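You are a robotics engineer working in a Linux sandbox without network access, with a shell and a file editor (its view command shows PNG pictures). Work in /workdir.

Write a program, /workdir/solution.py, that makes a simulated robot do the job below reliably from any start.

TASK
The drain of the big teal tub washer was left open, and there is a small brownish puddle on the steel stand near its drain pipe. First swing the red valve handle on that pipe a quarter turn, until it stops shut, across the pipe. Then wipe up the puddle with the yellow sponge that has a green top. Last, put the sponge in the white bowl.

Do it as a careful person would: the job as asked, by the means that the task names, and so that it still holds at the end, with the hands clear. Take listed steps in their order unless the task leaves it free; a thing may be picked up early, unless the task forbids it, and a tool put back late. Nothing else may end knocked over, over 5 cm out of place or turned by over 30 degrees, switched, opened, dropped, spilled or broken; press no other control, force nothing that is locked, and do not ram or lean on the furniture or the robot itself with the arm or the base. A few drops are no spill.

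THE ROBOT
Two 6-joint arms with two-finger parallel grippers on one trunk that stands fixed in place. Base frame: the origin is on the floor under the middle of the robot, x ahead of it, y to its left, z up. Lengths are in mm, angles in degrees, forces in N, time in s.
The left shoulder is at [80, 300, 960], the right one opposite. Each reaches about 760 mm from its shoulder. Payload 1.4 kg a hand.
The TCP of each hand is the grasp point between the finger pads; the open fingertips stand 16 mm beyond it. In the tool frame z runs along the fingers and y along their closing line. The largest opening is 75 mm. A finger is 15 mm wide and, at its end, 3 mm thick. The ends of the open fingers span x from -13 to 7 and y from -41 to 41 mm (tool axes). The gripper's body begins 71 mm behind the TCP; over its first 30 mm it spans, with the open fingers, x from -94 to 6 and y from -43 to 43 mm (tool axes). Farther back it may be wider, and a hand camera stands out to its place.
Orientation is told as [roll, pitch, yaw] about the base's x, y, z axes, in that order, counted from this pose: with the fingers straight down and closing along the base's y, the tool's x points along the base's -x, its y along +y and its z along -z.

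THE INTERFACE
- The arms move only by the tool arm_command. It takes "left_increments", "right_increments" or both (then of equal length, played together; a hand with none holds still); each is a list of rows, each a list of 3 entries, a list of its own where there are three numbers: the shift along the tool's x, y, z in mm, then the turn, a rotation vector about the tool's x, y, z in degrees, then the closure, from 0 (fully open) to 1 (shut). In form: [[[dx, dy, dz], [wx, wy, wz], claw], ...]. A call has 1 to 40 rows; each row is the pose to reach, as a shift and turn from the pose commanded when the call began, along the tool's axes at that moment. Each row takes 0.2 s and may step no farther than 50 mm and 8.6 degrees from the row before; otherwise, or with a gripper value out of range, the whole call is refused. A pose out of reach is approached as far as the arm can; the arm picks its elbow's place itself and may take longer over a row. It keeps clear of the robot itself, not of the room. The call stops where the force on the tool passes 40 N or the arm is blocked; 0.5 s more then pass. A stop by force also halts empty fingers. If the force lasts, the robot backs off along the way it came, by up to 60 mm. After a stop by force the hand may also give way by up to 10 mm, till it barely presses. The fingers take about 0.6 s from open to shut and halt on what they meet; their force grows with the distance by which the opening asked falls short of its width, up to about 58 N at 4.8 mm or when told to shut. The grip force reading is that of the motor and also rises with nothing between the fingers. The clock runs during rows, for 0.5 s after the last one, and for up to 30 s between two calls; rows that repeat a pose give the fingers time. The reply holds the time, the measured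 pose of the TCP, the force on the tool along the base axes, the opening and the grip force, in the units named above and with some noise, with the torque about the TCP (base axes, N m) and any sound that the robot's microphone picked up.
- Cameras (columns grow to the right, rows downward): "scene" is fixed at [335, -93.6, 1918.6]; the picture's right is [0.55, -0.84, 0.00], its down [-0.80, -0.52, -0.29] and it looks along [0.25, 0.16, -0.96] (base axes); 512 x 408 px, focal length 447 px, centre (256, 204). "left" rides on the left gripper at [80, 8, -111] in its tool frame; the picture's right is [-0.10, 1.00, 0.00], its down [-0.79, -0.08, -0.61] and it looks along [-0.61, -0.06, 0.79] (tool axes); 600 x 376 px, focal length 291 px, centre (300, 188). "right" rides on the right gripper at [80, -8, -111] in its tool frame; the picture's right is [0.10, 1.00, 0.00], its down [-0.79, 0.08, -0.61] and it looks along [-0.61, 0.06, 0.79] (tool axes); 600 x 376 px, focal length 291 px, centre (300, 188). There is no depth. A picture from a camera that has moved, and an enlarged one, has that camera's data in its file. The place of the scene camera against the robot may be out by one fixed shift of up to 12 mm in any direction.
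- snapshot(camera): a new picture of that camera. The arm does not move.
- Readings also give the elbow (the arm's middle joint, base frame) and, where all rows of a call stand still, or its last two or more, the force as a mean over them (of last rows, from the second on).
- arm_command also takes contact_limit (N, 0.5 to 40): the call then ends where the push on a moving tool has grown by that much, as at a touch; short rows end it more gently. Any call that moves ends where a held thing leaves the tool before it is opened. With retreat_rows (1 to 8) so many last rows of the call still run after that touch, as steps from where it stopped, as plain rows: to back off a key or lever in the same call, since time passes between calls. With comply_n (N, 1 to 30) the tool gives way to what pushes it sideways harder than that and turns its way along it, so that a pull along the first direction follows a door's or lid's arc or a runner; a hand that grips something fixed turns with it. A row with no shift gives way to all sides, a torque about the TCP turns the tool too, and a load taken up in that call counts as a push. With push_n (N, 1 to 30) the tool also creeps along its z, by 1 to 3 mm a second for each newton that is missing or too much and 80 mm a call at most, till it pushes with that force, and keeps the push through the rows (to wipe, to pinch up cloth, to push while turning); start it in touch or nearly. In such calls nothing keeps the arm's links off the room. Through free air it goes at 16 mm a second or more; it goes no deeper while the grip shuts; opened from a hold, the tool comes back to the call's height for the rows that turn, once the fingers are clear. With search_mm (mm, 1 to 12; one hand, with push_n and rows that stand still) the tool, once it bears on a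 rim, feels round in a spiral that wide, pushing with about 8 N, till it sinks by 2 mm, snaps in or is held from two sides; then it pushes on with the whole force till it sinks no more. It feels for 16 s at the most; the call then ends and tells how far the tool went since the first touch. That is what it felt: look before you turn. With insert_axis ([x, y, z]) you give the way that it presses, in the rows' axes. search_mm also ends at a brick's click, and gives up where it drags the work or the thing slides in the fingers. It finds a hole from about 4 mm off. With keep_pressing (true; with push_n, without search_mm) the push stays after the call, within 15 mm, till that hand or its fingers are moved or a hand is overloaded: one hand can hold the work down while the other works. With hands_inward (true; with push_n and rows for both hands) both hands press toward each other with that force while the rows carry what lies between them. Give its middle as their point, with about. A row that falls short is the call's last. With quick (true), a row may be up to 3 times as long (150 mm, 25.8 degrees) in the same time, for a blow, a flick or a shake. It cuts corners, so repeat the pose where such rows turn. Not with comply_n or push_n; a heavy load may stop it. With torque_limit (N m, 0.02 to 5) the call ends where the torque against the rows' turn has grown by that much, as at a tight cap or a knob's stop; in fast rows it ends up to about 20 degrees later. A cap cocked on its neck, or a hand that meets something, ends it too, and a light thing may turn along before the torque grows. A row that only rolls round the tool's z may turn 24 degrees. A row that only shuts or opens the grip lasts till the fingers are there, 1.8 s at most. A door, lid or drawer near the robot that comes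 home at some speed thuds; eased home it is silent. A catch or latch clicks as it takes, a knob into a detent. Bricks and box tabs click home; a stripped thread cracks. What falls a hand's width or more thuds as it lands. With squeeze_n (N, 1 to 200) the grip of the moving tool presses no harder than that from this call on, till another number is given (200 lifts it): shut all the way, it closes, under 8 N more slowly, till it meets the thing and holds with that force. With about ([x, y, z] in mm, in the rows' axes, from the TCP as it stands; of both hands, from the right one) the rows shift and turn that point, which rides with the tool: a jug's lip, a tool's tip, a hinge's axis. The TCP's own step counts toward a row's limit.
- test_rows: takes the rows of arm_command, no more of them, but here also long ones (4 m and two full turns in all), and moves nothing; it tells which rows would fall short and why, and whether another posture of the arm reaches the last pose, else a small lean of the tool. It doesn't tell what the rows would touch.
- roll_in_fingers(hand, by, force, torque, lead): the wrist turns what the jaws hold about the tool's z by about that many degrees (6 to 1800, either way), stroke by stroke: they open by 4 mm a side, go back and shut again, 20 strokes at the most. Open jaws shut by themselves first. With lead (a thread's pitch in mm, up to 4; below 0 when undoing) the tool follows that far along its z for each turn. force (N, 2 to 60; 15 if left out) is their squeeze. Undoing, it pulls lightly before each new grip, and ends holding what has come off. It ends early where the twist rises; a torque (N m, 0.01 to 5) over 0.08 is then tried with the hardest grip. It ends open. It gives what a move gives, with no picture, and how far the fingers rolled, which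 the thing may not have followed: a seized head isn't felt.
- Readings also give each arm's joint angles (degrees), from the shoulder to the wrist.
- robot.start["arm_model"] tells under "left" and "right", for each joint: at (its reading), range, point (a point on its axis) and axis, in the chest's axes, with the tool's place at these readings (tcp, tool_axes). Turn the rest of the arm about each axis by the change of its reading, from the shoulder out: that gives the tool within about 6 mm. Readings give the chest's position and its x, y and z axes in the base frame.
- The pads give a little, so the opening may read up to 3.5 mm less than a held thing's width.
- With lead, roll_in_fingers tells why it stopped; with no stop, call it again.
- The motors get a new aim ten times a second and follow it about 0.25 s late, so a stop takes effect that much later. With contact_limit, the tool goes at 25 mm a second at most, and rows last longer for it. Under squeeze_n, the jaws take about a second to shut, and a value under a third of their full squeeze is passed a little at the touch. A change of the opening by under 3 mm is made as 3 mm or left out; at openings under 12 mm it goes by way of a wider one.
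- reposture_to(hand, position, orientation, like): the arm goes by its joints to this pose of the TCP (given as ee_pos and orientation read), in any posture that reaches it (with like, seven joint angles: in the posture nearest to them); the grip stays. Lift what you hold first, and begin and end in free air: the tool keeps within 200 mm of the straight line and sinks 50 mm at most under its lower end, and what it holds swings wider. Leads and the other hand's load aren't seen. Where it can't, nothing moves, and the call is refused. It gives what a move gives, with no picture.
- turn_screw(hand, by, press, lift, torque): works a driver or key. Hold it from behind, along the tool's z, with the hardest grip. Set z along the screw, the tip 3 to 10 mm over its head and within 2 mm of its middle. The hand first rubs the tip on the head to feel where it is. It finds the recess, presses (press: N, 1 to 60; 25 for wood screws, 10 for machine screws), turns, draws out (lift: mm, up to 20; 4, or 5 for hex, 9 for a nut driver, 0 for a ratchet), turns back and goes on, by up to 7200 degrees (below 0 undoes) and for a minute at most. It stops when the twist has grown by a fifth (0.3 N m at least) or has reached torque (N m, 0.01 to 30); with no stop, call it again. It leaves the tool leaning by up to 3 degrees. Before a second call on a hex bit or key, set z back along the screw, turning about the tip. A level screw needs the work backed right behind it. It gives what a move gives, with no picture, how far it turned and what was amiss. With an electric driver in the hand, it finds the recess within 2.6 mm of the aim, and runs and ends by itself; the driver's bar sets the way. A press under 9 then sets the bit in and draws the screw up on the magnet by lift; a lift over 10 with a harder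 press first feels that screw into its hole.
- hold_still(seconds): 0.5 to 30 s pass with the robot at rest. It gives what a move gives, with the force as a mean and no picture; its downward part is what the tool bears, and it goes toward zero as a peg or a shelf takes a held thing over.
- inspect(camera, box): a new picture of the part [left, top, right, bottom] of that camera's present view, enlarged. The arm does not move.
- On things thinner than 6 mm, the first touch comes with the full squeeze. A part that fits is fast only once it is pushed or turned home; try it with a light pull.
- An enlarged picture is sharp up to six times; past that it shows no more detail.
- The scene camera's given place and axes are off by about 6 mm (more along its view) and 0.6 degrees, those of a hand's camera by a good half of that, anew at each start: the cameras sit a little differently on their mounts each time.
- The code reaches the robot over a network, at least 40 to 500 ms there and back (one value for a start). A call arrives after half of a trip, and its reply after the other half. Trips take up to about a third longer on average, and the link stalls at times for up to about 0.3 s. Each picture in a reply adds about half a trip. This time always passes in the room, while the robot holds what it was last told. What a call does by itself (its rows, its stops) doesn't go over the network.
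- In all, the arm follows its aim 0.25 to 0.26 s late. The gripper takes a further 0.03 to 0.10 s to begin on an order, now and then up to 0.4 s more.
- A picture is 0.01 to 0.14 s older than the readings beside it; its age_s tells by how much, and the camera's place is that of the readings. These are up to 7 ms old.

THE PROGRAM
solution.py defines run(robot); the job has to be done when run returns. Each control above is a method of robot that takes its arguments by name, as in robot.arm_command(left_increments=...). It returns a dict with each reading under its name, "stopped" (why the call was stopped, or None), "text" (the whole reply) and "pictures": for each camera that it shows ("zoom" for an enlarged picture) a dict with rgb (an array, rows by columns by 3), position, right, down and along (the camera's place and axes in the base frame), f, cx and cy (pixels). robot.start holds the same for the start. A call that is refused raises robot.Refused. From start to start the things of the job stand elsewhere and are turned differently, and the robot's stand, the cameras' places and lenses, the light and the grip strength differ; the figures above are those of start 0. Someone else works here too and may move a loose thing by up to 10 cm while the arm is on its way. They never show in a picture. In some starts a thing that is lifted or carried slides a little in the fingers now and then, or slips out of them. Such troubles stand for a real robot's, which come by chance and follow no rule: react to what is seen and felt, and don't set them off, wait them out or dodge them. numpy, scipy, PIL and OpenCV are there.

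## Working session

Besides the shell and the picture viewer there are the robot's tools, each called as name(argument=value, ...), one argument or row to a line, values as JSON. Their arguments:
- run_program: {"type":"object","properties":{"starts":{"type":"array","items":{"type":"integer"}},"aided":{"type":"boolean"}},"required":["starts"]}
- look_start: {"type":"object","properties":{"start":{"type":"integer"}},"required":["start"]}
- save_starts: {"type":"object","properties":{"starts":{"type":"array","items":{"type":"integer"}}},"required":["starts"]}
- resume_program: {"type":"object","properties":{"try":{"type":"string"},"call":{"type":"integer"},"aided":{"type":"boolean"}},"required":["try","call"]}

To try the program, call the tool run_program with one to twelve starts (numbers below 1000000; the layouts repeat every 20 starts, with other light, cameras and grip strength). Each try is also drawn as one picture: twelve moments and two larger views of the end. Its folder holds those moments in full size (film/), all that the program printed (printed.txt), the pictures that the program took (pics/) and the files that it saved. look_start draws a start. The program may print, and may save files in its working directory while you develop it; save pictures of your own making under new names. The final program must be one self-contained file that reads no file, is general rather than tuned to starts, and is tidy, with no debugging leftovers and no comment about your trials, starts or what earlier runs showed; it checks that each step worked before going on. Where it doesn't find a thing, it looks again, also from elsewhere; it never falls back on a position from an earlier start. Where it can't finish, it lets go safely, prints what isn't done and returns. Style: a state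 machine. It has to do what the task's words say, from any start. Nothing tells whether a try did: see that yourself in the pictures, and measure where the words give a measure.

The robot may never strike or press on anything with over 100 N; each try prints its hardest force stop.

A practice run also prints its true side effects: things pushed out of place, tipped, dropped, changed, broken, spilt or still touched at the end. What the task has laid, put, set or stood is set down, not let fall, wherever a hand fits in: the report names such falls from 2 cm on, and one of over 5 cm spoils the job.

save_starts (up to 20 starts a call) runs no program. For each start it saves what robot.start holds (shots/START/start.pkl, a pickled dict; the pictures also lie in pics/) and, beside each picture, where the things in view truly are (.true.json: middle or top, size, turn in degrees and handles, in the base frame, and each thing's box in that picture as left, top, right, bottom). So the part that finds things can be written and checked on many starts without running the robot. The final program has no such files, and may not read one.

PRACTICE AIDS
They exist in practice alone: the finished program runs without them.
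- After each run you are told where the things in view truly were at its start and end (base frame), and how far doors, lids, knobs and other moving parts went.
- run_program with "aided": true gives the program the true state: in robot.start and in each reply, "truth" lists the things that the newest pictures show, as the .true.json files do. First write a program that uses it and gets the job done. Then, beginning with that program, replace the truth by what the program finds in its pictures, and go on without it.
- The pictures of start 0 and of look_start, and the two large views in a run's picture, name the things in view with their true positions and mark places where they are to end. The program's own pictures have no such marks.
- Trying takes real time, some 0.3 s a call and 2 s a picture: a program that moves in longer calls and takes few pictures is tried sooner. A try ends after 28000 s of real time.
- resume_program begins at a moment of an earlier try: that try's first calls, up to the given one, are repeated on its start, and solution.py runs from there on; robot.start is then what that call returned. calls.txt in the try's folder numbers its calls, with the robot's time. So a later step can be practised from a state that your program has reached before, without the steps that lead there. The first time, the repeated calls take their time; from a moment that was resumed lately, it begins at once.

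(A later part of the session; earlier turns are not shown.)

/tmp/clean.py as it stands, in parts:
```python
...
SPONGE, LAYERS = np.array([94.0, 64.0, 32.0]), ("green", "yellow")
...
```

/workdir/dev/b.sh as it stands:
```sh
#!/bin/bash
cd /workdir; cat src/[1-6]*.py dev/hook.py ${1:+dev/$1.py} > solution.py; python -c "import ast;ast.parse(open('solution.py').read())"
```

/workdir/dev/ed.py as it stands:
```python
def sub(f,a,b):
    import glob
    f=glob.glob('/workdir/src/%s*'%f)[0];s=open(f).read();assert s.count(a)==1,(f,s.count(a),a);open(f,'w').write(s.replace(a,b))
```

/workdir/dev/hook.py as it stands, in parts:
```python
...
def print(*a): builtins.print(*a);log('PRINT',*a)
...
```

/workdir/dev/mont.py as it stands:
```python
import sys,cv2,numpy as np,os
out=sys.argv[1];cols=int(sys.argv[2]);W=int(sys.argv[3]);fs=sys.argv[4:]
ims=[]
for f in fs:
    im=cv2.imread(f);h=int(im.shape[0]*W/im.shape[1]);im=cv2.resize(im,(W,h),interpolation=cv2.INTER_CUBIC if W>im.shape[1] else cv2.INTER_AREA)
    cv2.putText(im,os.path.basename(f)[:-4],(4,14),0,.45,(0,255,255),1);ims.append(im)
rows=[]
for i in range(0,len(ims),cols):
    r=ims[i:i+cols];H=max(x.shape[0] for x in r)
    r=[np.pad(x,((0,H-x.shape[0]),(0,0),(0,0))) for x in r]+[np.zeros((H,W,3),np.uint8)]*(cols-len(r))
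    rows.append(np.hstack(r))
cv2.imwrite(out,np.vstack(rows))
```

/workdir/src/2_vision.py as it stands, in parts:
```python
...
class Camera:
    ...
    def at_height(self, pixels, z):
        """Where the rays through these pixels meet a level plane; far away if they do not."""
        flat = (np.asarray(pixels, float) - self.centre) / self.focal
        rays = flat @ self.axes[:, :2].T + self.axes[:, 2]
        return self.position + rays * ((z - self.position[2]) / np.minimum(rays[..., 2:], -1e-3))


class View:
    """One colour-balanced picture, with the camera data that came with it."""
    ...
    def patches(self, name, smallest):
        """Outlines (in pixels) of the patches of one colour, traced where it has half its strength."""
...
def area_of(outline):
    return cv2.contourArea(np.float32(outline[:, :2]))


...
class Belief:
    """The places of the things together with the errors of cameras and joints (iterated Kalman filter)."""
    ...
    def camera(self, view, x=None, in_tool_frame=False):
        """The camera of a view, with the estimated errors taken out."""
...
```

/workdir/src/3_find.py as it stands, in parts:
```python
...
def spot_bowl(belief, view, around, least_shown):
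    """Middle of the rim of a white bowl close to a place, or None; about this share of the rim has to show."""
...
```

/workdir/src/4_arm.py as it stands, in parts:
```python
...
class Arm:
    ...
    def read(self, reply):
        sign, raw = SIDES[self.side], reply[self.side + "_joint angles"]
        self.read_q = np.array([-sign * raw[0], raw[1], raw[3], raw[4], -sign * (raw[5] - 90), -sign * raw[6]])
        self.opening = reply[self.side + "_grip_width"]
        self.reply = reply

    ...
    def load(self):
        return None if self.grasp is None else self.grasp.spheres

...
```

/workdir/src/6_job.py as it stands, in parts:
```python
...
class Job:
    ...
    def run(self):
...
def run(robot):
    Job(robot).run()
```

run_program(
  starts=[3100,3201,3302,3403,3504,3605,3706,3807,3908,4009],
)

```text
start 3100: the program ran to its end; ended at 197 s after 122 calls; force stops 0; side effects: none; picture: runs/031_start3100/film.png
truly, at the start (base frame, mm): washer drain valve middle [673.0, -180.0, 919.0], turned to 90.0 degrees (shut 0.0, open 90.0); sponge middle [529.0, 144.0, 878.0]; enamel bowl middle [687.0, 308.0, 890.0], turned -119.0 degrees; steel beaker middle [590.0, 500.0, 912.0], turned -180.0 degrees; steel beaker middle [590.0, 630.0, 912.0], turned -90.0 degrees; blue flannel middle [633.0, -672.0, 865.0], its own corners [[533.0, -568.0, 865.0], [527.0, -765.0, 865.0], [726.0, -772.0, 865.0], [731.0, -575.0, 865.0]], 100% lying open
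truly, at the end (base frame, mm): washer drain valve middle [660.0, -193.0, 919.0], turned to -0.0 degrees (shut 0.0, open 90.0); sponge middle [684.0, 306.0, 894.0]; enamel bowl middle [687.0, 308.0, 890.0], turned -119.0 degrees; steel beaker middle [590.0, 500.0, 912.0], turned -180.0 degrees; steel beaker middle [590.0, 630.0, 912.0], turned -90.0 degrees; blue flannel middle [633.0, -672.0, 865.0], its own corners [[533.0, -568.0, 865.0], [527.0, -765.0, 865.0], [726.0, -772.0, 865.0], [731.0, -575.0, 865.0]], 100% lying open
truly, parts that move: washer drain valve turns from 0 (shut) to 90 (open) degrees: 90 at the start, -0 to 90 on the way, -0 at the end; steriliser door turns from 0 (shut) to 105 (open) degrees: 0 at the start, 0 to 0 on the way, 0 at the end; washer lid turns from 0 (shut) to 92 (open) degrees: -0 at the start, -0 to -0 on the way, -0 at the end; washer crank turns from 0 (shut) to 360 (open) degrees: 0 at the start, 0 to 0 on the way, 0 at the end; steriliser key slides from 0 (shut) to 3 (open) mm: -0 at the start, -0 to -0 on the way, -0 at the end; backflush valve turns from 0 (shut) to 90 (open) degrees: -0 at the start, -0 to -0 on the way, -0 at the end; filter pump slides from 0 (shut) to 60 (open) mm: -0 at the start, -0 to -0 on the way, -0 at the end
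GRASP_SPONGE: the sponge has slid in the fingers
All done.

start 3201: the program ran to its end; ended at 162 s after 97 calls; force stops 0; side effects: none; picture: runs/031_start3201/film.png
truly, at the start (base frame, mm): washer drain valve middle [455.0, -568.0, 919.0], turned to 90.0 degrees (shut 0.0, open 90.0); sponge middle [583.0, -314.0, 878.0]; enamel bowl middle [797.0, -261.0, 890.0], turned 105.0 degrees; washer lid middle [514.0, -797.0, 1139.0], turned to -0.0 degrees (shut 0.0, open 92.0)
truly, at the end (base frame, mm): washer drain valve middle [436.0, -568.0, 919.0], turned to -0.0 degrees (shut 0.0, open 90.0); sponge middle [792.0, -257.0, 894.0]; enamel bowl middle [793.0, -257.0, 890.0], turned 99.0 degrees; washer lid middle [514.0, -797.0, 1139.0], turned to -0.0 degrees (shut 0.0, open 92.0)
truly, parts that move: washer drain valve turns from 0 (shut) to 90 (open) degrees: 90 at the start, -0 to 90 on the way, -0 at the end; washer lid turns from 0 (shut) to 92 (open) degrees: -0 at the start, -0 to -0 on the way, -0 at the end; steriliser door turns from 0 (shut) to 105 (open) degrees: 0 at the start, 0 to 0 on the way, 0 at the end; steriliser key slides from 0 (shut) to 3 (open) mm: -0 at the start, -0 to -0 on the way, -0 at the end; backflush valve turns from 0 (shut) to 90 (open) degrees: -0 at the start, -0 to -0 on the way, -0 at the end; filter pump slides from 0 (shut) to 60 (open) mm: -0 at the start, -0 to -0 on the way, -0 at the end
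All done.

start 3302: the program ran to its end; ended at 162 s after 99 calls; force stops 0; side effects: none; picture: runs/031_start3302/film.png
truly, at the start (base frame, mm): washer drain valve middle [673.0, -80.0, 919.0], turned to 90.0 degrees (shut 0.0, open 90.0); sponge middle [617.0, 246.0, 878.0]; enamel bowl middle [672.0, 446.0, 890.0], turned 149.0 degrees; steel beaker middle [590.0, 600.0, 912.0], turned -180.0 degrees; blue flannel middle [633.0, -572.0, 865.0], its own corners [[533.0, -468.0, 865.0], [527.0, -665.0, 865.0], [726.0, -672.0, 865.0], [731.0, -475.0, 865.0]], 100% lying open; steriliser door middle [834.0, 345.0, 987.0], turned to 0.0 degrees (shut 0.0, open 105.0)
truly, at the end (base frame, mm): washer drain valve middle [660.0, -93.0, 919.0], turned to -0.0 degrees (shut 0.0, open 90.0); sponge middle [674.0, 442.0, 894.0]; enamel bowl middle [673.0, 446.0, 890.0], turned 150.0 degrees; steel beaker middle [590.0, 600.0, 912.0], turned -180.0 degrees; blue flannel middle [633.0, -572.0, 865.0], its own corners [[533.0, -468.0, 865.0], [527.0, -665.0, 865.0], [726.0, -672.0, 865.0], [731.0, -475.0, 865.0]], 100% lying open
truly, parts that move: washer drain valve turns from 0 (shut) to 90 (open) degrees: 90 at the start, -0 to 90 on the way, -0 at the end; steriliser door turns from 0 (shut) to 105 (open) degrees: 0 at the start, 0 to 0 on the way, 0 at the end; washer lid turns from 0 (shut) to 92 (open) degrees: -0 at the start, -0 to -0 on the way, -0 at the end; washer crank turns from 0 (shut) to 360 (open) degrees: 0 at the start, 0 to 0 on the way, 0 at the end; backflush valve turns from 0 (shut) to 90 (open) degrees: -0 at the start, -0 to -0 on the way, -0 at the end; filter pump slides from 0 (shut) to 60 (open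) mm: -0 at the start, -0 to -0 on the way, -0 at the end
All done.

start 3403: the program ran to its end; ended at 204 s after 117 calls; force stops 0; side effects: none; picture: runs/031_start3403/film.png
truly, at the start (base frame, mm): washer drain valve middle [723.0, -180.0, 919.0], turned to 90.0 degrees (shut 0.0, open 90.0); sponge middle [628.0, 84.0, 878.0]; enamel bowl middle [810.0, 204.0, 890.0], turned -89.0 degrees; steel beaker middle [640.0, 500.0, 912.0], turned -180.0 degrees
truly, at the end (base frame, mm): washer drain valve middle [710.0, -193.0, 919.0], turned to -0.0 degrees (shut 0.0, open 90.0); sponge middle [806.0, 207.0, 895.0]; enamel bowl middle [809.0, 205.0, 890.0], turned -90.0 degrees; steel beaker middle [640.0, 500.0, 912.0], turned -180.0 degrees
truly, parts that move: washer drain valve turns from 0 (shut) to 90 (open) degrees: 90 at the start, -0 to 90 on the way, -0 at the end; washer lid turns from 0 (shut) to 92 (open) degrees: -0 at the start, -0 to -0 on the way, -0 at the end; washer crank turns from 0 (shut) to 360 (open) degrees: 0 at the start, 0 to 0 on the way, 0 at the end; steriliser door turns from 0 (shut) to 105 (open) degrees: 0 at the start, 0 to 0 on the way, 0 at the end; steriliser key slides from 0 (shut) to 3 (open) mm: -0 at the start, -0 to -0 on the way, -0 at the end; backflush valve turns from 0 (shut) to 90 (open) degrees: -0 at the start, -0 to -0 on the way, -0 at the end; filter pump slides from 0 (shut) to 60 (open) mm: -0 at the start, -0 to -0 on the way, -0 at the end
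All done.

start 3504: the program ran to its end; ended at 203 s after 135 calls; force stops 0; side effects: none; picture: runs/031_start3504/film.png
truly, at the start (base frame, mm): washer drain valve middle [723.0, -80.0, 919.0], turned to 90.0 degrees (shut 0.0, open 90.0); sponge middle [584.0, 156.0, 878.0]; enamel bowl middle [790.0, 362.0, 890.0], turned 169.0 degrees; steel beaker middle [640.0, 600.0, 912.0], turned -180.0 degrees; blue flannel middle [683.0, -572.0, 865.0], its own corners [[583.0, -468.0, 865.0], [577.0, -665.0, 865.0], [776.0, -672.0, 865.0], [781.0, -475.0, 865.0]], 100% lying open
truly, at the end (base frame, mm): washer drain valve middle [710.0, -93.0, 919.0], turned to -0.0 degrees (shut 0.0, open 90.0); sponge middle [779.0, 359.0, 895.0]; enamel bowl middle [782.0, 361.0, 890.0], turned 167.0 degrees; steel beaker middle [640.0, 600.0, 912.0], turned -180.0 degrees; blue flannel middle [683.0, -572.0, 865.0], its own corners [[583.0, -468.0, 865.0], [577.0, -665.0, 865.0], [776.0, -672.0, 865.0], [781.0, -475.0, 865.0]], 100% lying open
truly, parts that move: washer drain valve turns from 0 (shut) to 90 (open) degrees: 90 at the start, -0 to 90 on the way, -0 at the end; washer lid turns from 0 (shut) to 92 (open) degrees: -0 at the start, -0 to -0 on the way, -0 at the end; washer crank turns from 0 (shut) to 360 (open) degrees: 0 at the start, 0 to 0 on the way, 0 at the end; steriliser door turns from 0 (shut) to 105 (open) degrees: 0 at the start, 0 to 0 on the way, 0 at the end; steriliser key slides from 0 (shut) to 3 (open) mm: -0 at the start, -0 to -0 on the way, -0 at the end; backflush valve turns from 0 (shut) to 90 (open) degrees: -0 at the start, -0 to -0 on the way, -0 at the end; filter pump slides from 0 (shut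) to 60 (open) mm: -0 at the start, -0 to -0 on the way, -0 at the end
The sponge has caught on the bowl's rim.
All done.

start 3605: the program ran to its end; ended at 190 s after 122 calls; force stops 0; side effects: none; picture: runs/031_start3605/film.png
truly, at the start (base frame, mm): washer drain valve middle [723.0, -130.0, 919.0], turned to 90.0 degrees (shut 0.0, open 90.0); sponge middle [788.0, 101.0, 878.0]; enamel bowl middle [635.0, 188.0, 890.0], turned 104.0 degrees; steel beaker middle [640.0, 550.0, 912.0], turned -180.0 degrees; blue flannel middle [683.0, -622.0, 865.0], its own corners [[583.0, -518.0, 865.0], [577.0, -715.0, 865.0], [776.0, -722.0, 865.0], [781.0, -525.0, 865.0]], 100% lying open
truly, at the end (base frame, mm): washer drain valve middle [710.0, -143.0, 919.0], turned to -0.0 degrees (shut 0.0, open 90.0); sponge middle [630.0, 187.0, 895.0]; enamel bowl middle [634.0, 188.0, 890.0], turned 98.0 degrees
truly, parts that move: washer drain valve turns from 0 (shut) to 90 (open) degrees: 90 at the start, -0 to 90 on the way, -0 at the end; washer lid turns from 0 (shut) to 92 (open) degrees: -0 at the start, -0 to -0 on the way, -0 at the end; washer crank turns from 0 (shut) to 360 (open) degrees: 0 at the start, 0 to 0 on the way, 0 at the end; steriliser door turns from 0 (shut) to 105 (open) degrees: 0 at the start, 0 to 0 on the way, 0 at the end; backflush valve turns from 0 (shut) to 90 (open) degrees: -0 at the start, -0 to -0 on the way, -0 at the end
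All done.

start 3706: the program ran to its end; ended at 221 s after 109 calls; force stops 0; side effects: none; picture: runs/031_start3706/film.png
truly, at the start (base frame, mm): washer drain valve middle [568.0, 384.0, 919.0], turned to 90.0 degrees (shut 0.0, open 90.0); sponge middle [362.0, 571.0, 878.0]; enamel bowl middle [168.0, 730.0, 890.0], turned 24.0 degrees; steel beaker middle [28.0, 806.0, 912.0], turned -135.0 degrees; steriliser door middle [381.0, 798.0, 987.0], turned to 0.0 degrees (shut 0.0, open 105.0); washing tablet middle [516.0, 658.0, 869.0], turned -45.0 degrees; steel beaker middle [-64.0, 898.0, 912.0], turned -45.0 degrees; washing tablet middle [559.0, 700.0, 869.0], turned -45.0 degrees
truly, at the end (base frame, mm): washer drain valve middle [568.0, 366.0, 919.0], turned to -0.0 degrees (shut 0.0, open 90.0); sponge middle [170.0, 729.0, 895.0]; enamel bowl middle [169.0, 731.0, 890.0], turned 24.0 degrees; steel beaker middle [28.0, 806.0, 912.0], turned -135.0 degrees; steriliser door middle [381.0, 798.0, 987.0], turned to 0.0 degrees (shut 0.0, open 105.0); steriliser key middle [460.0, 799.0, 1134.0], slid to -0.0 (shut 0.0, open 3.0); washing tablet middle [516.0, 658.0, 869.0], turned -45.0 degrees; steel beaker middle [-64.0, 898.0, 912.0], turned -45.0 degrees
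truly, parts that move: washer drain valve turns from 0 (shut) to 90 (open) degrees: 90 at the start, -0 to 90 on the way, -0 at the end; steriliser door turns from 0 (shut) to 105 (open) degrees: 0 at the start, 0 to 0 on the way, 0 at the end; steriliser key slides from 0 (shut) to 3 (open) mm: -0 at the start, -0 to -0 on the way, -0 at the end; washer lid turns from 0 (shut) to 92 (open) degrees: -0 at the start, -0 to -0 on the way, -0 at the end; washer crank turns from 0 (shut) to 360 (open) degrees: 0 at the start, 0 to 0 on the way, 0 at the end; backflush valve turns from 0 (shut) to 90 (open) degrees: -0 at the start, -0 to -0 on the way, -0 at the end
All done.

start 3807: the program ran to its end; ended at 175 s after 120 calls; force stops 0; side effects: none; picture: runs/031_start3807/film.png
truly, at the start (base frame, mm): washer drain valve middle [623.0, -180.0, 919.0], turned to 90.0 degrees (shut 0.0, open 90.0); sponge middle [643.0, 79.0, 878.0]; enamel bowl middle [645.0, 278.0, 890.0], turned 86.0 degrees; steel beaker middle [540.0, 500.0, 912.0], turned -180.0 degrees; steel beaker middle [540.0, 630.0, 912.0], turned -90.0 degrees; steriliser door middle [784.0, 245.0, 987.0], turned to 0.0 degrees (shut 0.0, open 105.0); blue flannel middle [583.0, -672.0, 865.0], its own corners [[483.0, -568.0, 865.0], [477.0, -765.0, 865.0], [676.0, -772.0, 865.0], [681.0, -575.0, 865.0]], 100% lying open
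truly, at the end (base frame, mm): washer drain valve middle [610.0, -193.0, 919.0], turned to -0.0 degrees (shut 0.0, open 90.0); sponge middle [645.0, 279.0, 894.0]; enamel bowl middle [645.0, 278.0, 890.0], turned 86.0 degrees; steel beaker middle [540.0, 500.0, 912.0], turned -180.0 degrees; steel beaker middle [540.0, 630.0, 912.0], turned -90.0 degrees; blue flannel middle [583.0, -672.0, 865.0], its own corners [[483.0, -568.0, 865.0], [477.0, -765.0, 865.0], [676.0, -772.0, 865.0], [681.0, -575.0, 865.0]], 100% lying open
truly, parts that move: washer drain valve turns from 0 (shut) to 90 (open) degrees: 90 at the start, -0 to 90 on the way, -0 at the end; steriliser door turns from 0 (shut) to 105 (open) degrees: 0 at the start, 0 to 0 on the way, 0 at the end; washer lid turns from 0 (shut) to 92 (open) degrees: -0 at the start, -0 to -0 on the way, -0 at the end; steriliser key slides from 0 (shut) to 3 (open) mm: -0 at the start, -0 to -0 on the way, -0 at the end; backflush valve turns from 0 (shut) to 90 (open) degrees: -0 at the start, -0 to -0 on the way, -0 at the end
All done.

start 3908: the program ran to its end; ended at 171 s after 102 calls; force stops 0; side effects: none; picture: runs/031_start3908/film.png
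truly, at the start (base frame, mm): washer drain valve middle [673.0, -130.0, 919.0], turned to 90.0 degrees (shut 0.0, open 90.0); sponge middle [601.0, 148.0, 878.0]; enamel bowl middle [641.0, 391.0, 890.0], turned -123.0 degrees; steel beaker middle [590.0, 550.0, 912.0], turned -180.0 degrees; blue flannel middle [633.0, -622.0, 865.0], its own corners [[533.0, -518.0, 865.0], [527.0, -715.0, 865.0], [726.0, -722.0, 865.0], [731.0, -525.0, 865.0]], 100% lying open; steriliser door middle [834.0, 295.0, 987.0], turned to 0.0 degrees (shut 0.0, open 105.0)
truly, at the end (base frame, mm): washer drain valve middle [660.0, -143.0, 919.0], turned to -0.0 degrees (shut 0.0, open 90.0); sponge middle [638.0, 391.0, 895.0]; enamel bowl middle [642.0, 391.0, 890.0], turned -123.0 degrees; steel beaker middle [590.0, 550.0, 912.0], turned -180.0 degrees; blue flannel middle [633.0, -622.0, 865.0], its own corners [[533.0, -518.0, 865.0], [527.0, -715.0, 865.0], [726.0, -722.0, 865.0], [731.0, -525.0, 865.0]], 100% lying open
truly, parts that move: washer drain valve turns from 0 (shut) to 90 (open) degrees: 90 at the start, -0 to 90 on the way, -0 at the end; steriliser door turns from 0 (shut) to 105 (open) degrees: 0 at the start, 0 to 0 on the way, 0 at the end; washer lid turns from 0 (shut) to 92 (open) degrees: -0 at the start, -0 to -0 on the way, -0 at the end; washer crank turns from 0 (shut) to 360 (open) degrees: 0 at the start, 0 to 0 on the way, 0 at the end; steriliser key slides from 0 (shut) to 3 (open) mm: -0 at the start, -0 to -0 on the way, -0 at the end; backflush valve turns from 0 (shut) to 90 (open) degrees: -0 at the start, -0 to -0 on the way, -0 at the end; filter pump slides from 0 (shut) to 60 (open) mm: -0 at the start, -0 to -0 on the way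, -0 at the end
All done.

start 4009: the program ran to its end; ended at 207 s after 118 calls; force stops 0; side effects: none; picture: runs/031_start4009/film.png
truly, at the start (base frame, mm): washer drain valve middle [623.0, -130.0, 919.0], turned to 90.0 degrees (shut 0.0, open 90.0); sponge middle [680.0, 110.0, 878.0]; enamel bowl middle [628.0, 364.0, 890.0], turned 162.0 degrees; steel beaker middle [540.0, 550.0, 912.0], turned -180.0 degrees; blue flannel middle [583.0, -622.0, 865.0], its own corners [[483.0, -518.0, 865.0], [477.0, -715.0, 865.0], [676.0, -722.0, 865.0], [681.0, -525.0, 865.0]], 100% lying open; steriliser door middle [784.0, 295.0, 987.0], turned to 0.0 degrees (shut 0.0, open 105.0); steel beaker middle [540.0, 680.0, 912.0], turned -90.0 degrees; washing tablet middle [780.0, 100.0, 869.0], turned -90.0 degrees
truly, at the end (base frame, mm): washer drain valve middle [610.0, -143.0, 919.0], turned to -0.0 degrees (shut 0.0, open 90.0); sponge middle [626.0, 366.0, 895.0]; enamel bowl middle [628.0, 364.0, 890.0], turned 162.0 degrees; steel beaker middle [540.0, 550.0, 912.0], turned -180.0 degrees; blue flannel middle [583.0, -622.0, 865.0], its own corners [[483.0, -518.0, 865.0], [477.0, -715.0, 865.0], [676.0, -722.0, 865.0], [681.0, -525.0, 865.0]], 100% lying open; steel beaker middle [540.0, 680.0, 912.0], turned -90.0 degrees
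truly, parts that move: washer drain valve turns from 0 (shut) to 90 (open) degrees: 90 at the start, -0 to 90 on the way, -0 at the end; steriliser door turns from 0 (shut) to 105 (open) degrees: 0 at the start, 0 to 0 on the way, 0 at the end; washer lid turns from 0 (shut) to 92 (open) degrees: -0 at the start, -0 to -0 on the way, -0 at the end; washer crank turns from 0 (shut) to 360 (open) degrees: 0 at the start, 0 to 0 on the way, 0 at the end; steriliser key slides from 0 (shut) to 3 (open) mm: -0 at the start, -0 to -0 on the way, -0 at the end; backflush valve turns from 0 (shut) to 90 (open) degrees: -0 at the start, -0 to -0 on the way, -0 at the end; filter pump slides from 0 (shut) to 60 (open) mm: -0 at the start, -0 to -0 on the way, -0 at the end
All done.
```

```bash
cd /workdir && cat > dev/ends.py <<'E'
import sys,glob,cv2,numpy as np,re
tiles=[]
for d in sorted(glob.glob('runs/%s_start*'%sys.argv[1]),key=lambda s:int(s.split('start')[1])):
    fs=sorted(glob.glob(d+'/pics/*_scene.png'))[1:]
    ims=[cv2.imread(f) for f in (fs[1],fs[-1])]
    a=ims[0].astype(int);b=ims[1].astype(int)
    g=(a[...,1]>a[...,2]*1.3)&(a[...,1]>a[...,0]*1.15)&(a[...,1]>40)&~((b[...,1]>b[...,2]*1.15))
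    n,l,st,c=cv2.connectedComponentsWithStats(g.astype(np.uint8));x,y=c[1+st[1:,4].argmax()].astype(int)
    x=np.clip(x,130,512-130);y=np.clip(y,100,408-100)
    t=np.hstack([cv2.resize(i[y-100:y+100,x-130:x+130],(325,250),interpolation=cv2.INTER_CUBIC) for i in ims]);cv2.putText(t,d.split('start')[1],(4,16),0,.55,(0,255,255),2);tiles.append(np.pad(t,((0,4),(0,6),(0,0))))
while len(tiles)%3:tiles.append(0*tiles[0])
cv2.imwrite('/tmp/e.png',np.vstack([np.hstack(tiles[i:i+3]) for i in range(0,len(tiles),3)]))
E
python dev/ends.py 031; ls runs/031_start3100/pics | grep left.png | tr '\n' ' '; echo; ls runs/031_start3504/pics | grep 'left.png\|zoom.png' | tr '\n' ' '; cat runs/031_start3100/printed.txt
```

```text
000_left.png 064_left.png 068_left.png 072_left.png 075_left.png 079_left.png 087_left.png 103_left.png 107_left.png 110_left.png 118_left.png 121_left.png 138_left.png 
000_left.png 009_zoom.png 011_zoom.png 012_zoom.png 013_zoom.png 065_zoom.png 067_zoom.png 069_zoom.png 073_left.png 077_left.png 080_left.png 084_left.png 089_left.png 100_zoom.png 102_zoom.png 105_left.png 109_left.png 113_left.png 120_left.png 123_left.png 133_zoom.png 137_zoom.png 140_left.png 141_zoom.png 148_zoom.png 152_left.png 153_zoom.png 161_zoom.png 162_zoom.png GRASP_SPONGE: the sponge has slid in the fingers
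All done.Traceback (most recent call last):
  File "/workdir/dev/ends.py", line 8, in <module>
    n,l,st,c=cv2.connectedComponentsWithStats(g.astype(np.uint8));x,y=c[1+st[1:,4].argmax()].astype(int)
                                                                          ~~~~~~~~~~~~~~~^^
ValueError: attempt to get argmax of an empty sequence
```

View /tmp/e.png

```text
The path /tmp/e.png does not exist. Please provide a valid path.
```

```bash
cd /workdir && cat > dev/ends.py <<'E'
import sys,glob,cv2,numpy as np,json
for f in sorted(glob.glob('src/[1-2]*.py')):exec(open(f).read())
def view(f):
    j=json.load(open(f[:-4]+'.json'));j=j.get('camera',j) if isinstance(j.get('camera'),dict) else j
    return cv2.imread(f)
tiles=[]
for d in sorted(glob.glob('runs/%s_start*'%sys.argv[1]),key=lambda s:int(s.split('start')[1])):
    fs=sorted(glob.glob(d+'/pics/*_scene.png'))[1:]
    ims=[cv2.imread(f) for f in (fs[1],fs[-1])]
    a,b=[np.log(cv2.GaussianBlur(i.astype(np.float32),(0,0),1.5)+8) for i in ims]
    g=((a[...,1]-a[...,2])-(b[...,1]-b[...,2])>0.2)&(a[...,1]-a[...,2]>0.15)
    n,l,st,c=cv2.connectedComponentsWithStats(g.astype(np.uint8));x,y=c[1+st[1:,4].argmax()].astype(int)
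    x=np.clip(x,150,512-150);y=np.clip(y,115,408-115)
    t=np.hstack([cv2.resize(i[y-115:y+115,x-150:x+150],(325,250),interpolation=cv2.INTER_CUBIC) for i in ims]);cv2.putText(t,d.split('start')[1],(4,16),0,.55,(0,255,255),2);tiles.append(np.pad(t,((0,4),(0,6),(0,0))))
while len(tiles)%3:tiles.append(0*tiles[0])
cv2.imwrite('/tmp/e.png',np.vstack([np.hstack(tiles[i:i+3]) for i in range(0,len(tiles),3)]))
E
python dev/ends.py 031; python dev/mont.py /tmp/m.png 4 450 runs/031_start3100/pics/{079,087,110,118}_left.png runs/031_start3504/pics/{140_left,141_zoom,152_left,153_zoom}.png
```

```text
(no output)
```

View /tmp/e.png

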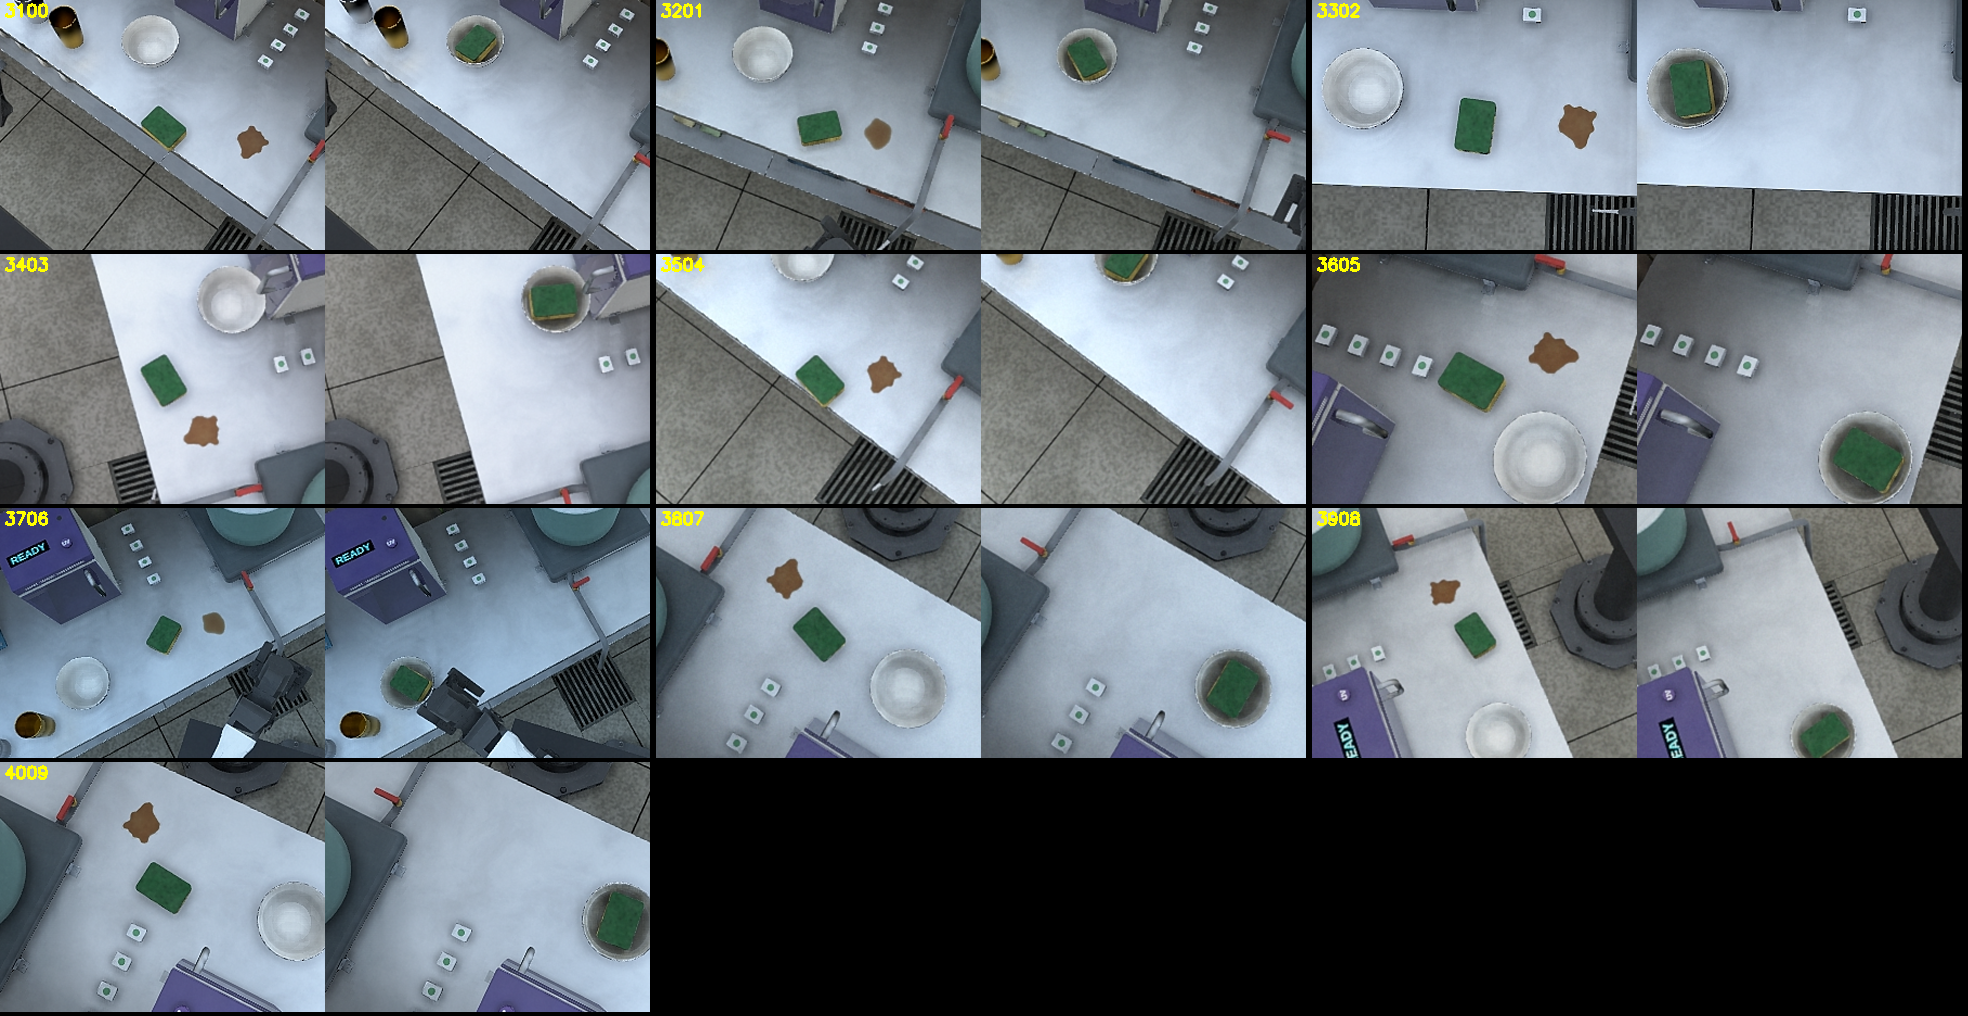

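View /tmp/m.png

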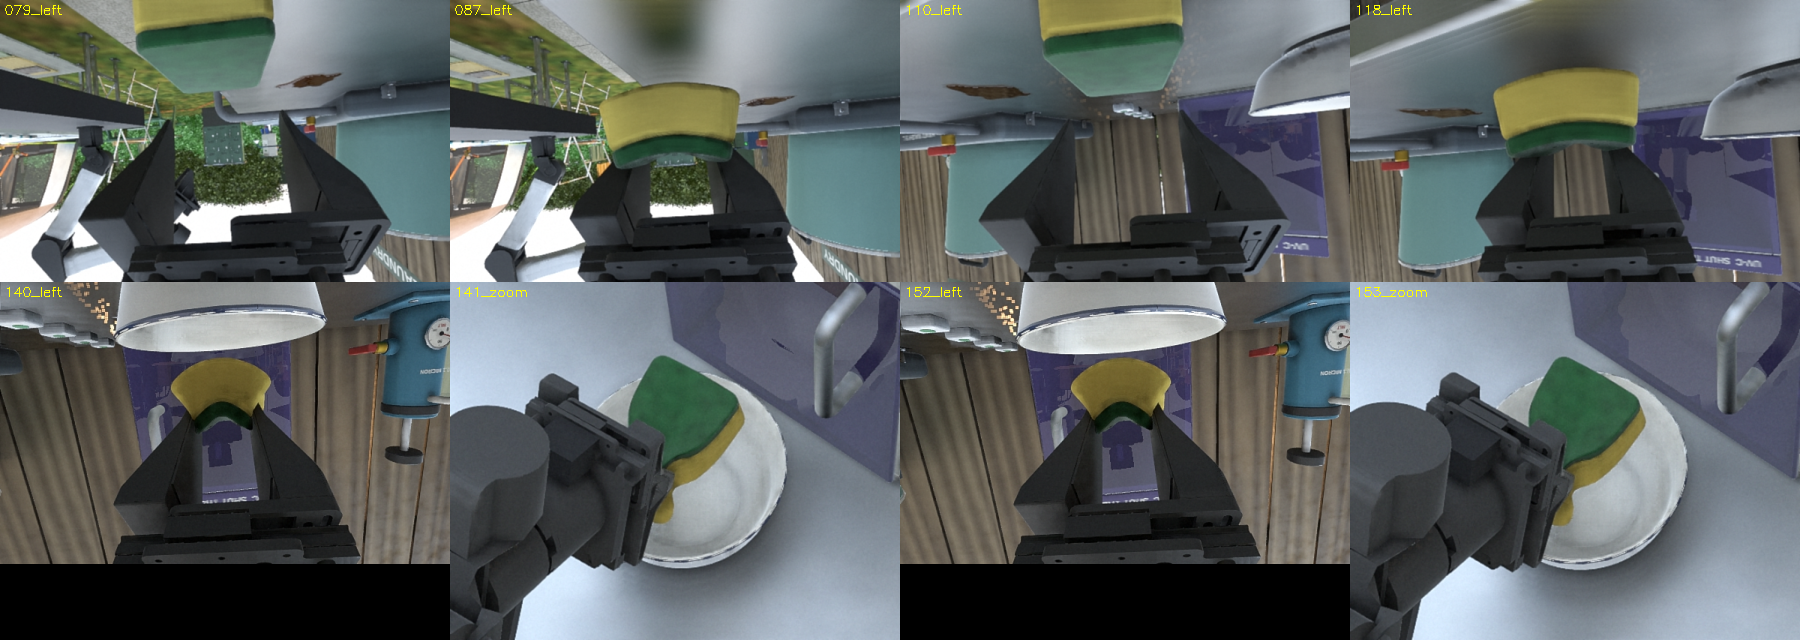

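```bash
cd /workdir && cat > dev/t_ld.py <<'E'
import sys,glob,json
for f in sorted(glob.glob('src/[1-3]*.py')):exec(open(f).read())
from PIL import Image
fs=[]
for f in sys.argv[1:]:
    j=json.load(open(f[:-4]+'.json'));j['rgb']=np.array(Image.open(f).convert('RGB'))
    v=View(j,'left');o=j['rgb'][:,:,::-1].copy()
    for p in v.patches('yellow',1500):print(f,p.min(0),p.max(0),area_of(p));cv2.polylines(o,[np.int32(p)],True,(255,0,255),1)
    n='/tmp/l%d.png'%len(fs);cv2.imwrite(n,o);fs.append(n)
import subprocess;subprocess.run(['python','dev/mont.py','/tmp/m.png','2','700']+fs)
E
cat runs/031_start3100/pics/087_left.json | head -c 600; echo; python dev/t_ld.py runs/031_start3100/pics/{087,118}_left.png
```

```text
{"position": [556.5, 277.0, 913.0], "right": [0.9768, -0.1842, 0.1092], "down": [-0.114, -0.0155, 0.9934], "along": [-0.1813, -0.9828, -0.0362], "f": 290.7, "cx": 300.0, "cy": 188.0, "age_s": 0.126}
runs/031_start3100/pics/087_left.png [-0.375 -0.375] [385.625 201.875] 25547.875
runs/031_start3100/pics/087_left.png [250.625  -0.375] [308.375  51.875] 2105.5625
runs/031_start3100/pics/087_left.png [265.875 207.875] [348.875 273.375] 3996.0625
runs/031_start3100/pics/118_left.png [190.875  90.375] [384.625 185.125] 13163.5
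```

View /tmp/m.png

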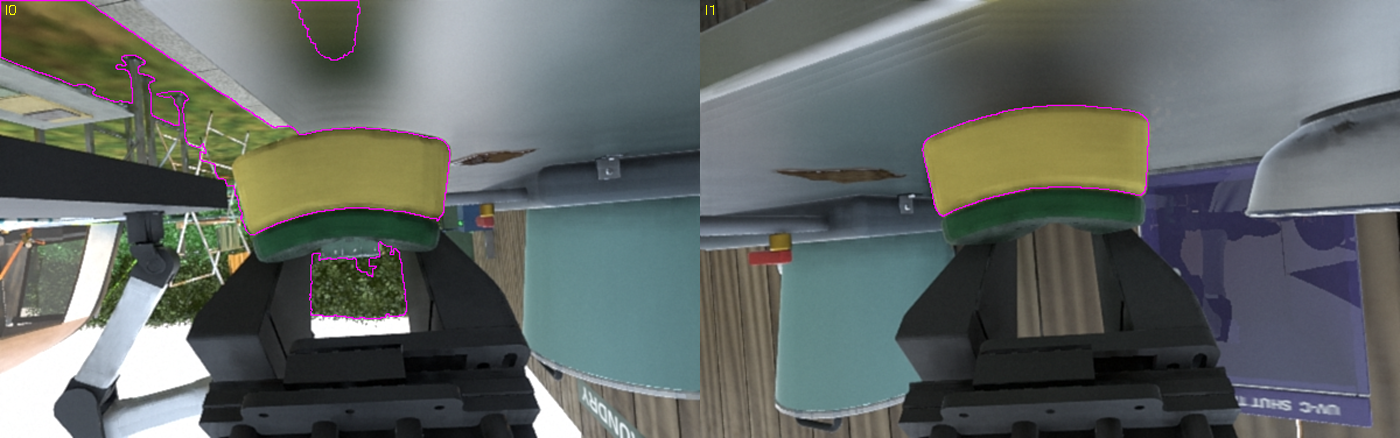

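```bash
cd /workdir && python - <<'E'
import sys;sys.path.insert(0,'dev')
from ed import sub
sub(3,'''        # The foot, at the picture's top, may run on into its mirror image in the steel.
        if max(abs(left), abs(right), foot * SPONGE[2] / belief.sponge_size[2]) < 38:
''','''        # The patch may run on into its mirror image in the steel, and on one side into a yellowish background.
        if max(left, -right, min(-left, right), foot * SPONGE[2] / belief.sponge_size[2]) < 38:
''')
E
tail -14 runs/031_start3706/calls.txt; ls runs/031_start3706/pics | grep png | tail -12; python dev/mont.py /tmp/m.png 4 450 $(ls runs/031_start3706/pics/*.png | tail -8)
```

```text
96 193.5 s inspect
97 194.2 s inspect
98 195.1 s inspect
99 197.8 s arm_command
100 202.4 s arm_command
101 202.9 s snapshot
102 204.1 s inspect
103 204.8 s inspect
104 205.6 s inspect
105 212.1 s arm_command
106 218.4 s arm_command
107 218.9 s snapshot
108 220.0 s inspect
109 220.7 s inspect
111_zoom.png
119_scene.png
120_zoom.png
121_zoom.png
122_zoom.png
125_scene.png
126_zoom.png
127_zoom.png
128_zoom.png
132_scene.png
133_zoom.png
134_zoom.png
```

View /tmp/m.png

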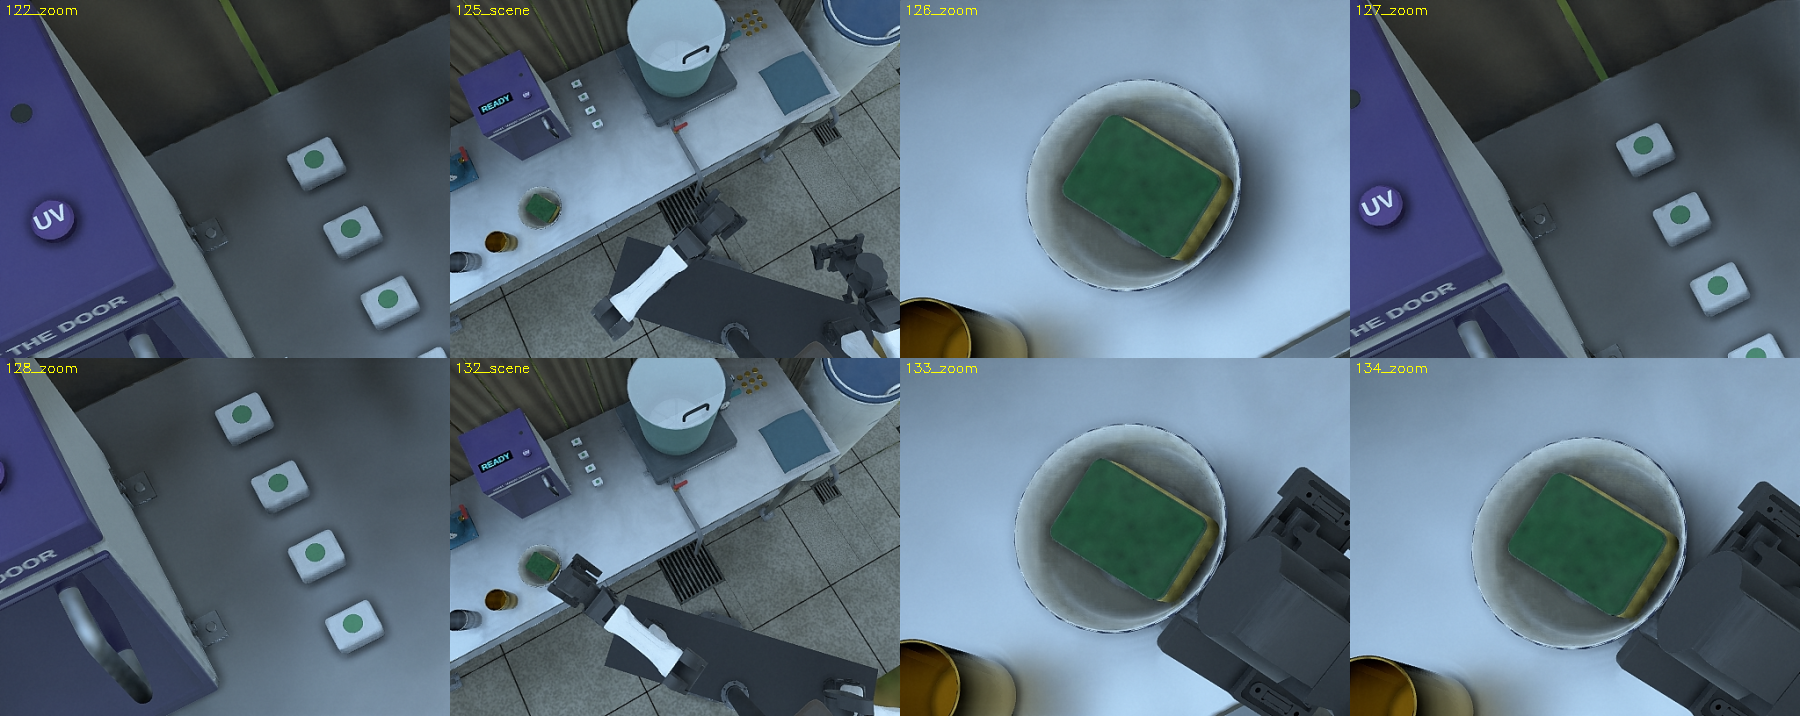

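```bash
cd /workdir && cat > dev/t_bw.py <<'E'
import sys,glob,json
for f in sorted(glob.glob('src/[1-3]*.py')):exec(open(f).read())
from PIL import Image
np.set_printoptions(suppress=True,precision=2,linewidth=200)
def load(f,gain=None):
    j=json.load(open(f[:-4]+'.json'));j['rgb']=np.array(Image.open(f).convert('RGB'));return View(j,'scene',gain)
for d in sorted(sum([glob.glob('runs/%s_start*'%r) for r in sys.argv[1:]],[])):
    sc=sorted(glob.glob(d+'/pics/*_scene.png'));zs=sorted(glob.glob(d+'/pics/*_zoom.png'))
    g=load(sc[-1]).gain;B=Belief()
    for f in ([zs[-1]]+([d+'/pics/126_zoom.png',d+'/pics/120_zoom.png'] if '3706' in d else [])):
        v=load(f,g);c=v.camera.at_height(np.array(v.rgb.shape[1::-1])/2.,918.)
        r=spot_bowl(B,v,c,.55);sc_,wall,med,sh=spot_bowl.last
        print(d[5:],f[-12:-9],r is not None,'score',sc_,'ptp %.2f'%(np.ptp(wall)/wall.max()),'bright %.2f'%(wall.mean()/med))
E
python dev/t_bw.py 031 028 022
```

```text
022_start1049 142 True score 0.58 ptp 0.13 bright 0.65
022_start140 117 True score 0.67 ptp 0.12 bright 1.00
022_start241 431 False score 0.13 ptp 0.02 bright 1.01
022_start342 119 True score 0.79 ptp 0.08 bright 0.68
022_start443 119 True score 0.62 ptp 0.08 bright 0.68
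022_start544 144 True score 0.69 ptp 0.11 bright 0.66
022_start645 144 True score 0.73 ptp 0.08 bright 0.74
022_start746 110 True score 0.63 ptp 0.05 bright 0.69
022_start847 143 True score 0.51 ptp 0.13 bright 0.74
022_start948 147 True score 0.75 ptp 0.10 bright 0.85
028_start1110 120 True score 0.66 ptp 0.08 bright 0.74
028_start1211 153 False score 0.36 ptp 0.04 bright 0.97
028_start1312 115 True score 0.57 ptp 0.11 bright 0.78
028_start1413 123 True score 0.39 ptp 0.02 bright 0.81
028_start1514 141 True score 0.77 ptp 0.06 bright 0.69
028_start1615 124 True score 0.81 ptp 0.05 bright 0.77
028_start1716 120 True score 0.68 ptp 0.07 bright 0.68
028_start1817 127 True score 0.37 ptp 0.08 bright 0.91
028_start1918 120 True score 0.82 ptp 0.09 bright 0.80
028_start2019 118 True score 0.67 ptp 0.08 bright 0.71
031_start3100 148 True score 0.73 ptp 0.12 bright 1.03
031_start3201 117 True score 0.68 ptp 0.07 bright 1.10
031_start3302 123 True score 0.65 ptp 0.11 bright 0.74
031_start3403 142 True score 0.61 ptp 0.11 bright 0.88
031_start3504 162 True score 0.61 ptp 0.10 bright 1.01
031_start3605 147 True score 0.83 ptp 0.07 bright 0.84
031_start3706 134 True score 0.75 ptp 0.07 bright 0.87
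031_start3706 126 True score 0.73 ptp 0.08 bright 0.82
031_start3706 120 True score 0.73 ptp 0.08 bright 0.82
031_start3807 142 True score 0.74 ptp 0.09 bright 0.67
031_start3908 124 True score 0.76 ptp 0.05 bright 0.74
031_start4009 144 True score 0.78 ptp 0.09 bright 0.63
```

```bash
cd /workdir && dev/b.sh && for s in 1413 1817 1211; do grep '   bowl' runs/028_start$s/log.txt | cut -c1-190; echo; done
```

```text
   bowl 5 [705.9 275.6 916.4] asked [705.5 272.2 916.4] (0.5, array([259.2, 253.2, 253.6], dtype=float32), np.float32(253.16481), np.float64(1.0))
   bowl 15 [717.9 273.1 916.8] asked [720.5 266.7 916.8] (0.54, array([259.3, 253.3, 253.6], dtype=float32), np.float32(253.11026), np.float64(1.0))
   bowl 27 [719.8 269.3 917.9] asked [722.4 263.5 917.9] (0.52, array([260.8, 253.1, 251.5], dtype=float32), np.float32(251.14581), np.float64(1.0))
   bowl 28 [721.8 274.9 917.9] asked [719.8 269.3 917.9] (0.83, array([152. , 148.9, 146.3], dtype=float32), np.float32(75.118164), np.float64(0.47))
   bowl 29 [720.2 269.1 917.9] asked [719.8 269.3 917.9] (0.79, array([229.6, 233.6, 236. ], dtype=float32), np.float32(224.63693), np.float64(0.52))
   bowl 31 [720.6 268.1 917.9] asked [714.4 259.5 917.9] (0.4, array([194.7, 197. , 192.6], dtype=float32), np.float32(251.21648), np.float64(1.0))

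   bowl 5 [626.4 245.9 918.5] asked [629.  247.1 918.5] (0.73, array([214.6, 210.2, 205.6], dtype=float32), np.float32(191.82265), np.float64(1.0))
   bowl 15 [616.2 248.8 917.2] asked [617.4 248.4 917.2] (0.7, array([214.8, 209.2, 203.7], dtype=float32), np.float32(191.84424), np.float64(1.0))
   bowl 27 [616.1 246.7 916.7] asked [618.1 246.3 916.7] (0.68, array([196.8, 191.7, 186.3], dtype=float32), np.float32(177.2829), np.float64(1.0))
   bowl 28 [616.5 245.7 916.7] asked [616.1 246.7 916.7] (0.78, array([201.6, 199.2, 191.2], dtype=float32), np.float32(123.288124), np.float64(0.56))
   bowl 29 [616.5 245.7 916.7] asked [616.1 246.7 916.7] (0.78, array([185.9, 183.4, 179. ], dtype=float32), np.float32(175.02802), np.float64(0.62))
   bowl 31 None asked [602.1 238.3 916.7] (0.34, array([135.9, 132.1, 126.4], dtype=float32), np.float32(176.55746), np.float64(1.0))
   bowl 32 None asked [858.1 -49.7 916.7] (0.07, array([142. , 142.7, 144.4], dtype=float32), np.float32(104.49157), np.float64(1.0))
   bowl 33 None asked [ 590.1 -225.7  916.7] (0.11, array([202.9, 201.4, 204.1], dtype=float32), np.float32(182.56801), np.float64(1.0))
   bowl 35 [615.7 247.7 916.7] asked [602.1 238.3 916.7] (0.43, array([165.1, 157.3, 145.9], dtype=float32), np.float32(176.94077), np.float64(1.0))

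   bowl 5 [644.4 345.3 919.5] asked [644.  345.7 919.5] (0.83, array([190.5, 186.1, 181.9], dtype=float32), np.float32(170.496), np.float64(1.0))
   bowl 15 [652.8 350.2 917.1] asked [649.4 350.6 917.1] (0.8, array([189.3, 184.5, 181.3], dtype=float32), np.float32(171.57443), np.float64(1.0))
   bowl 24 [646.5 355.6 915.9] asked [644.7 356.  915.9] (0.81, array([189.5, 185.4, 182.6], dtype=float32), np.float32(171.26746), np.float64(1.0))
   bowl 34 [646.2 355.  915.9] asked [644.4 356.2 915.9] (0.78, array([183.5, 183.1, 181.5], dtype=float32), np.float32(164.34488), np.float64(1.0))
   bowl 35 [648.6 356.2 915.9] asked [646.2 355.  915.9] (0.85, array([187.8, 184.9, 179.4], dtype=float32), np.float32(109.63738), np.float64(0.32))
   bowl 36 [645.8 354.  915.9] asked [646.2 355.  915.9] (0.8, array([156.5, 154.3, 150.2], dtype=float32), np.float32(148.25002), np.float64(0.42))
   bowl 38 None asked [640.4 344.2 915.9] (0.34, array([138.3, 135.5, 129.2], dtype=float32), np.float32(157.91293), np.float64(1.0))
   bowl 39 None asked [904.4 148.2 915.9] (0.17, array([124.3, 125.1, 123.9], dtype=float32), np.float32(78.72169), np.float64(1.0))
   bowl 40 None asked [844.4 144.2 915.9] (0.09, array([119.6, 123. , 122.1], dtype=float32), np.float32(93.16972), np.float64(1.0))
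   bowl 42 [639.6 350.6 915.9] asked [636.4 348.2 915.9] (0.37, array([155.5, 151.9, 146.7], dtype=float32), np.float32(158.85089), np.float64(1.0))
```

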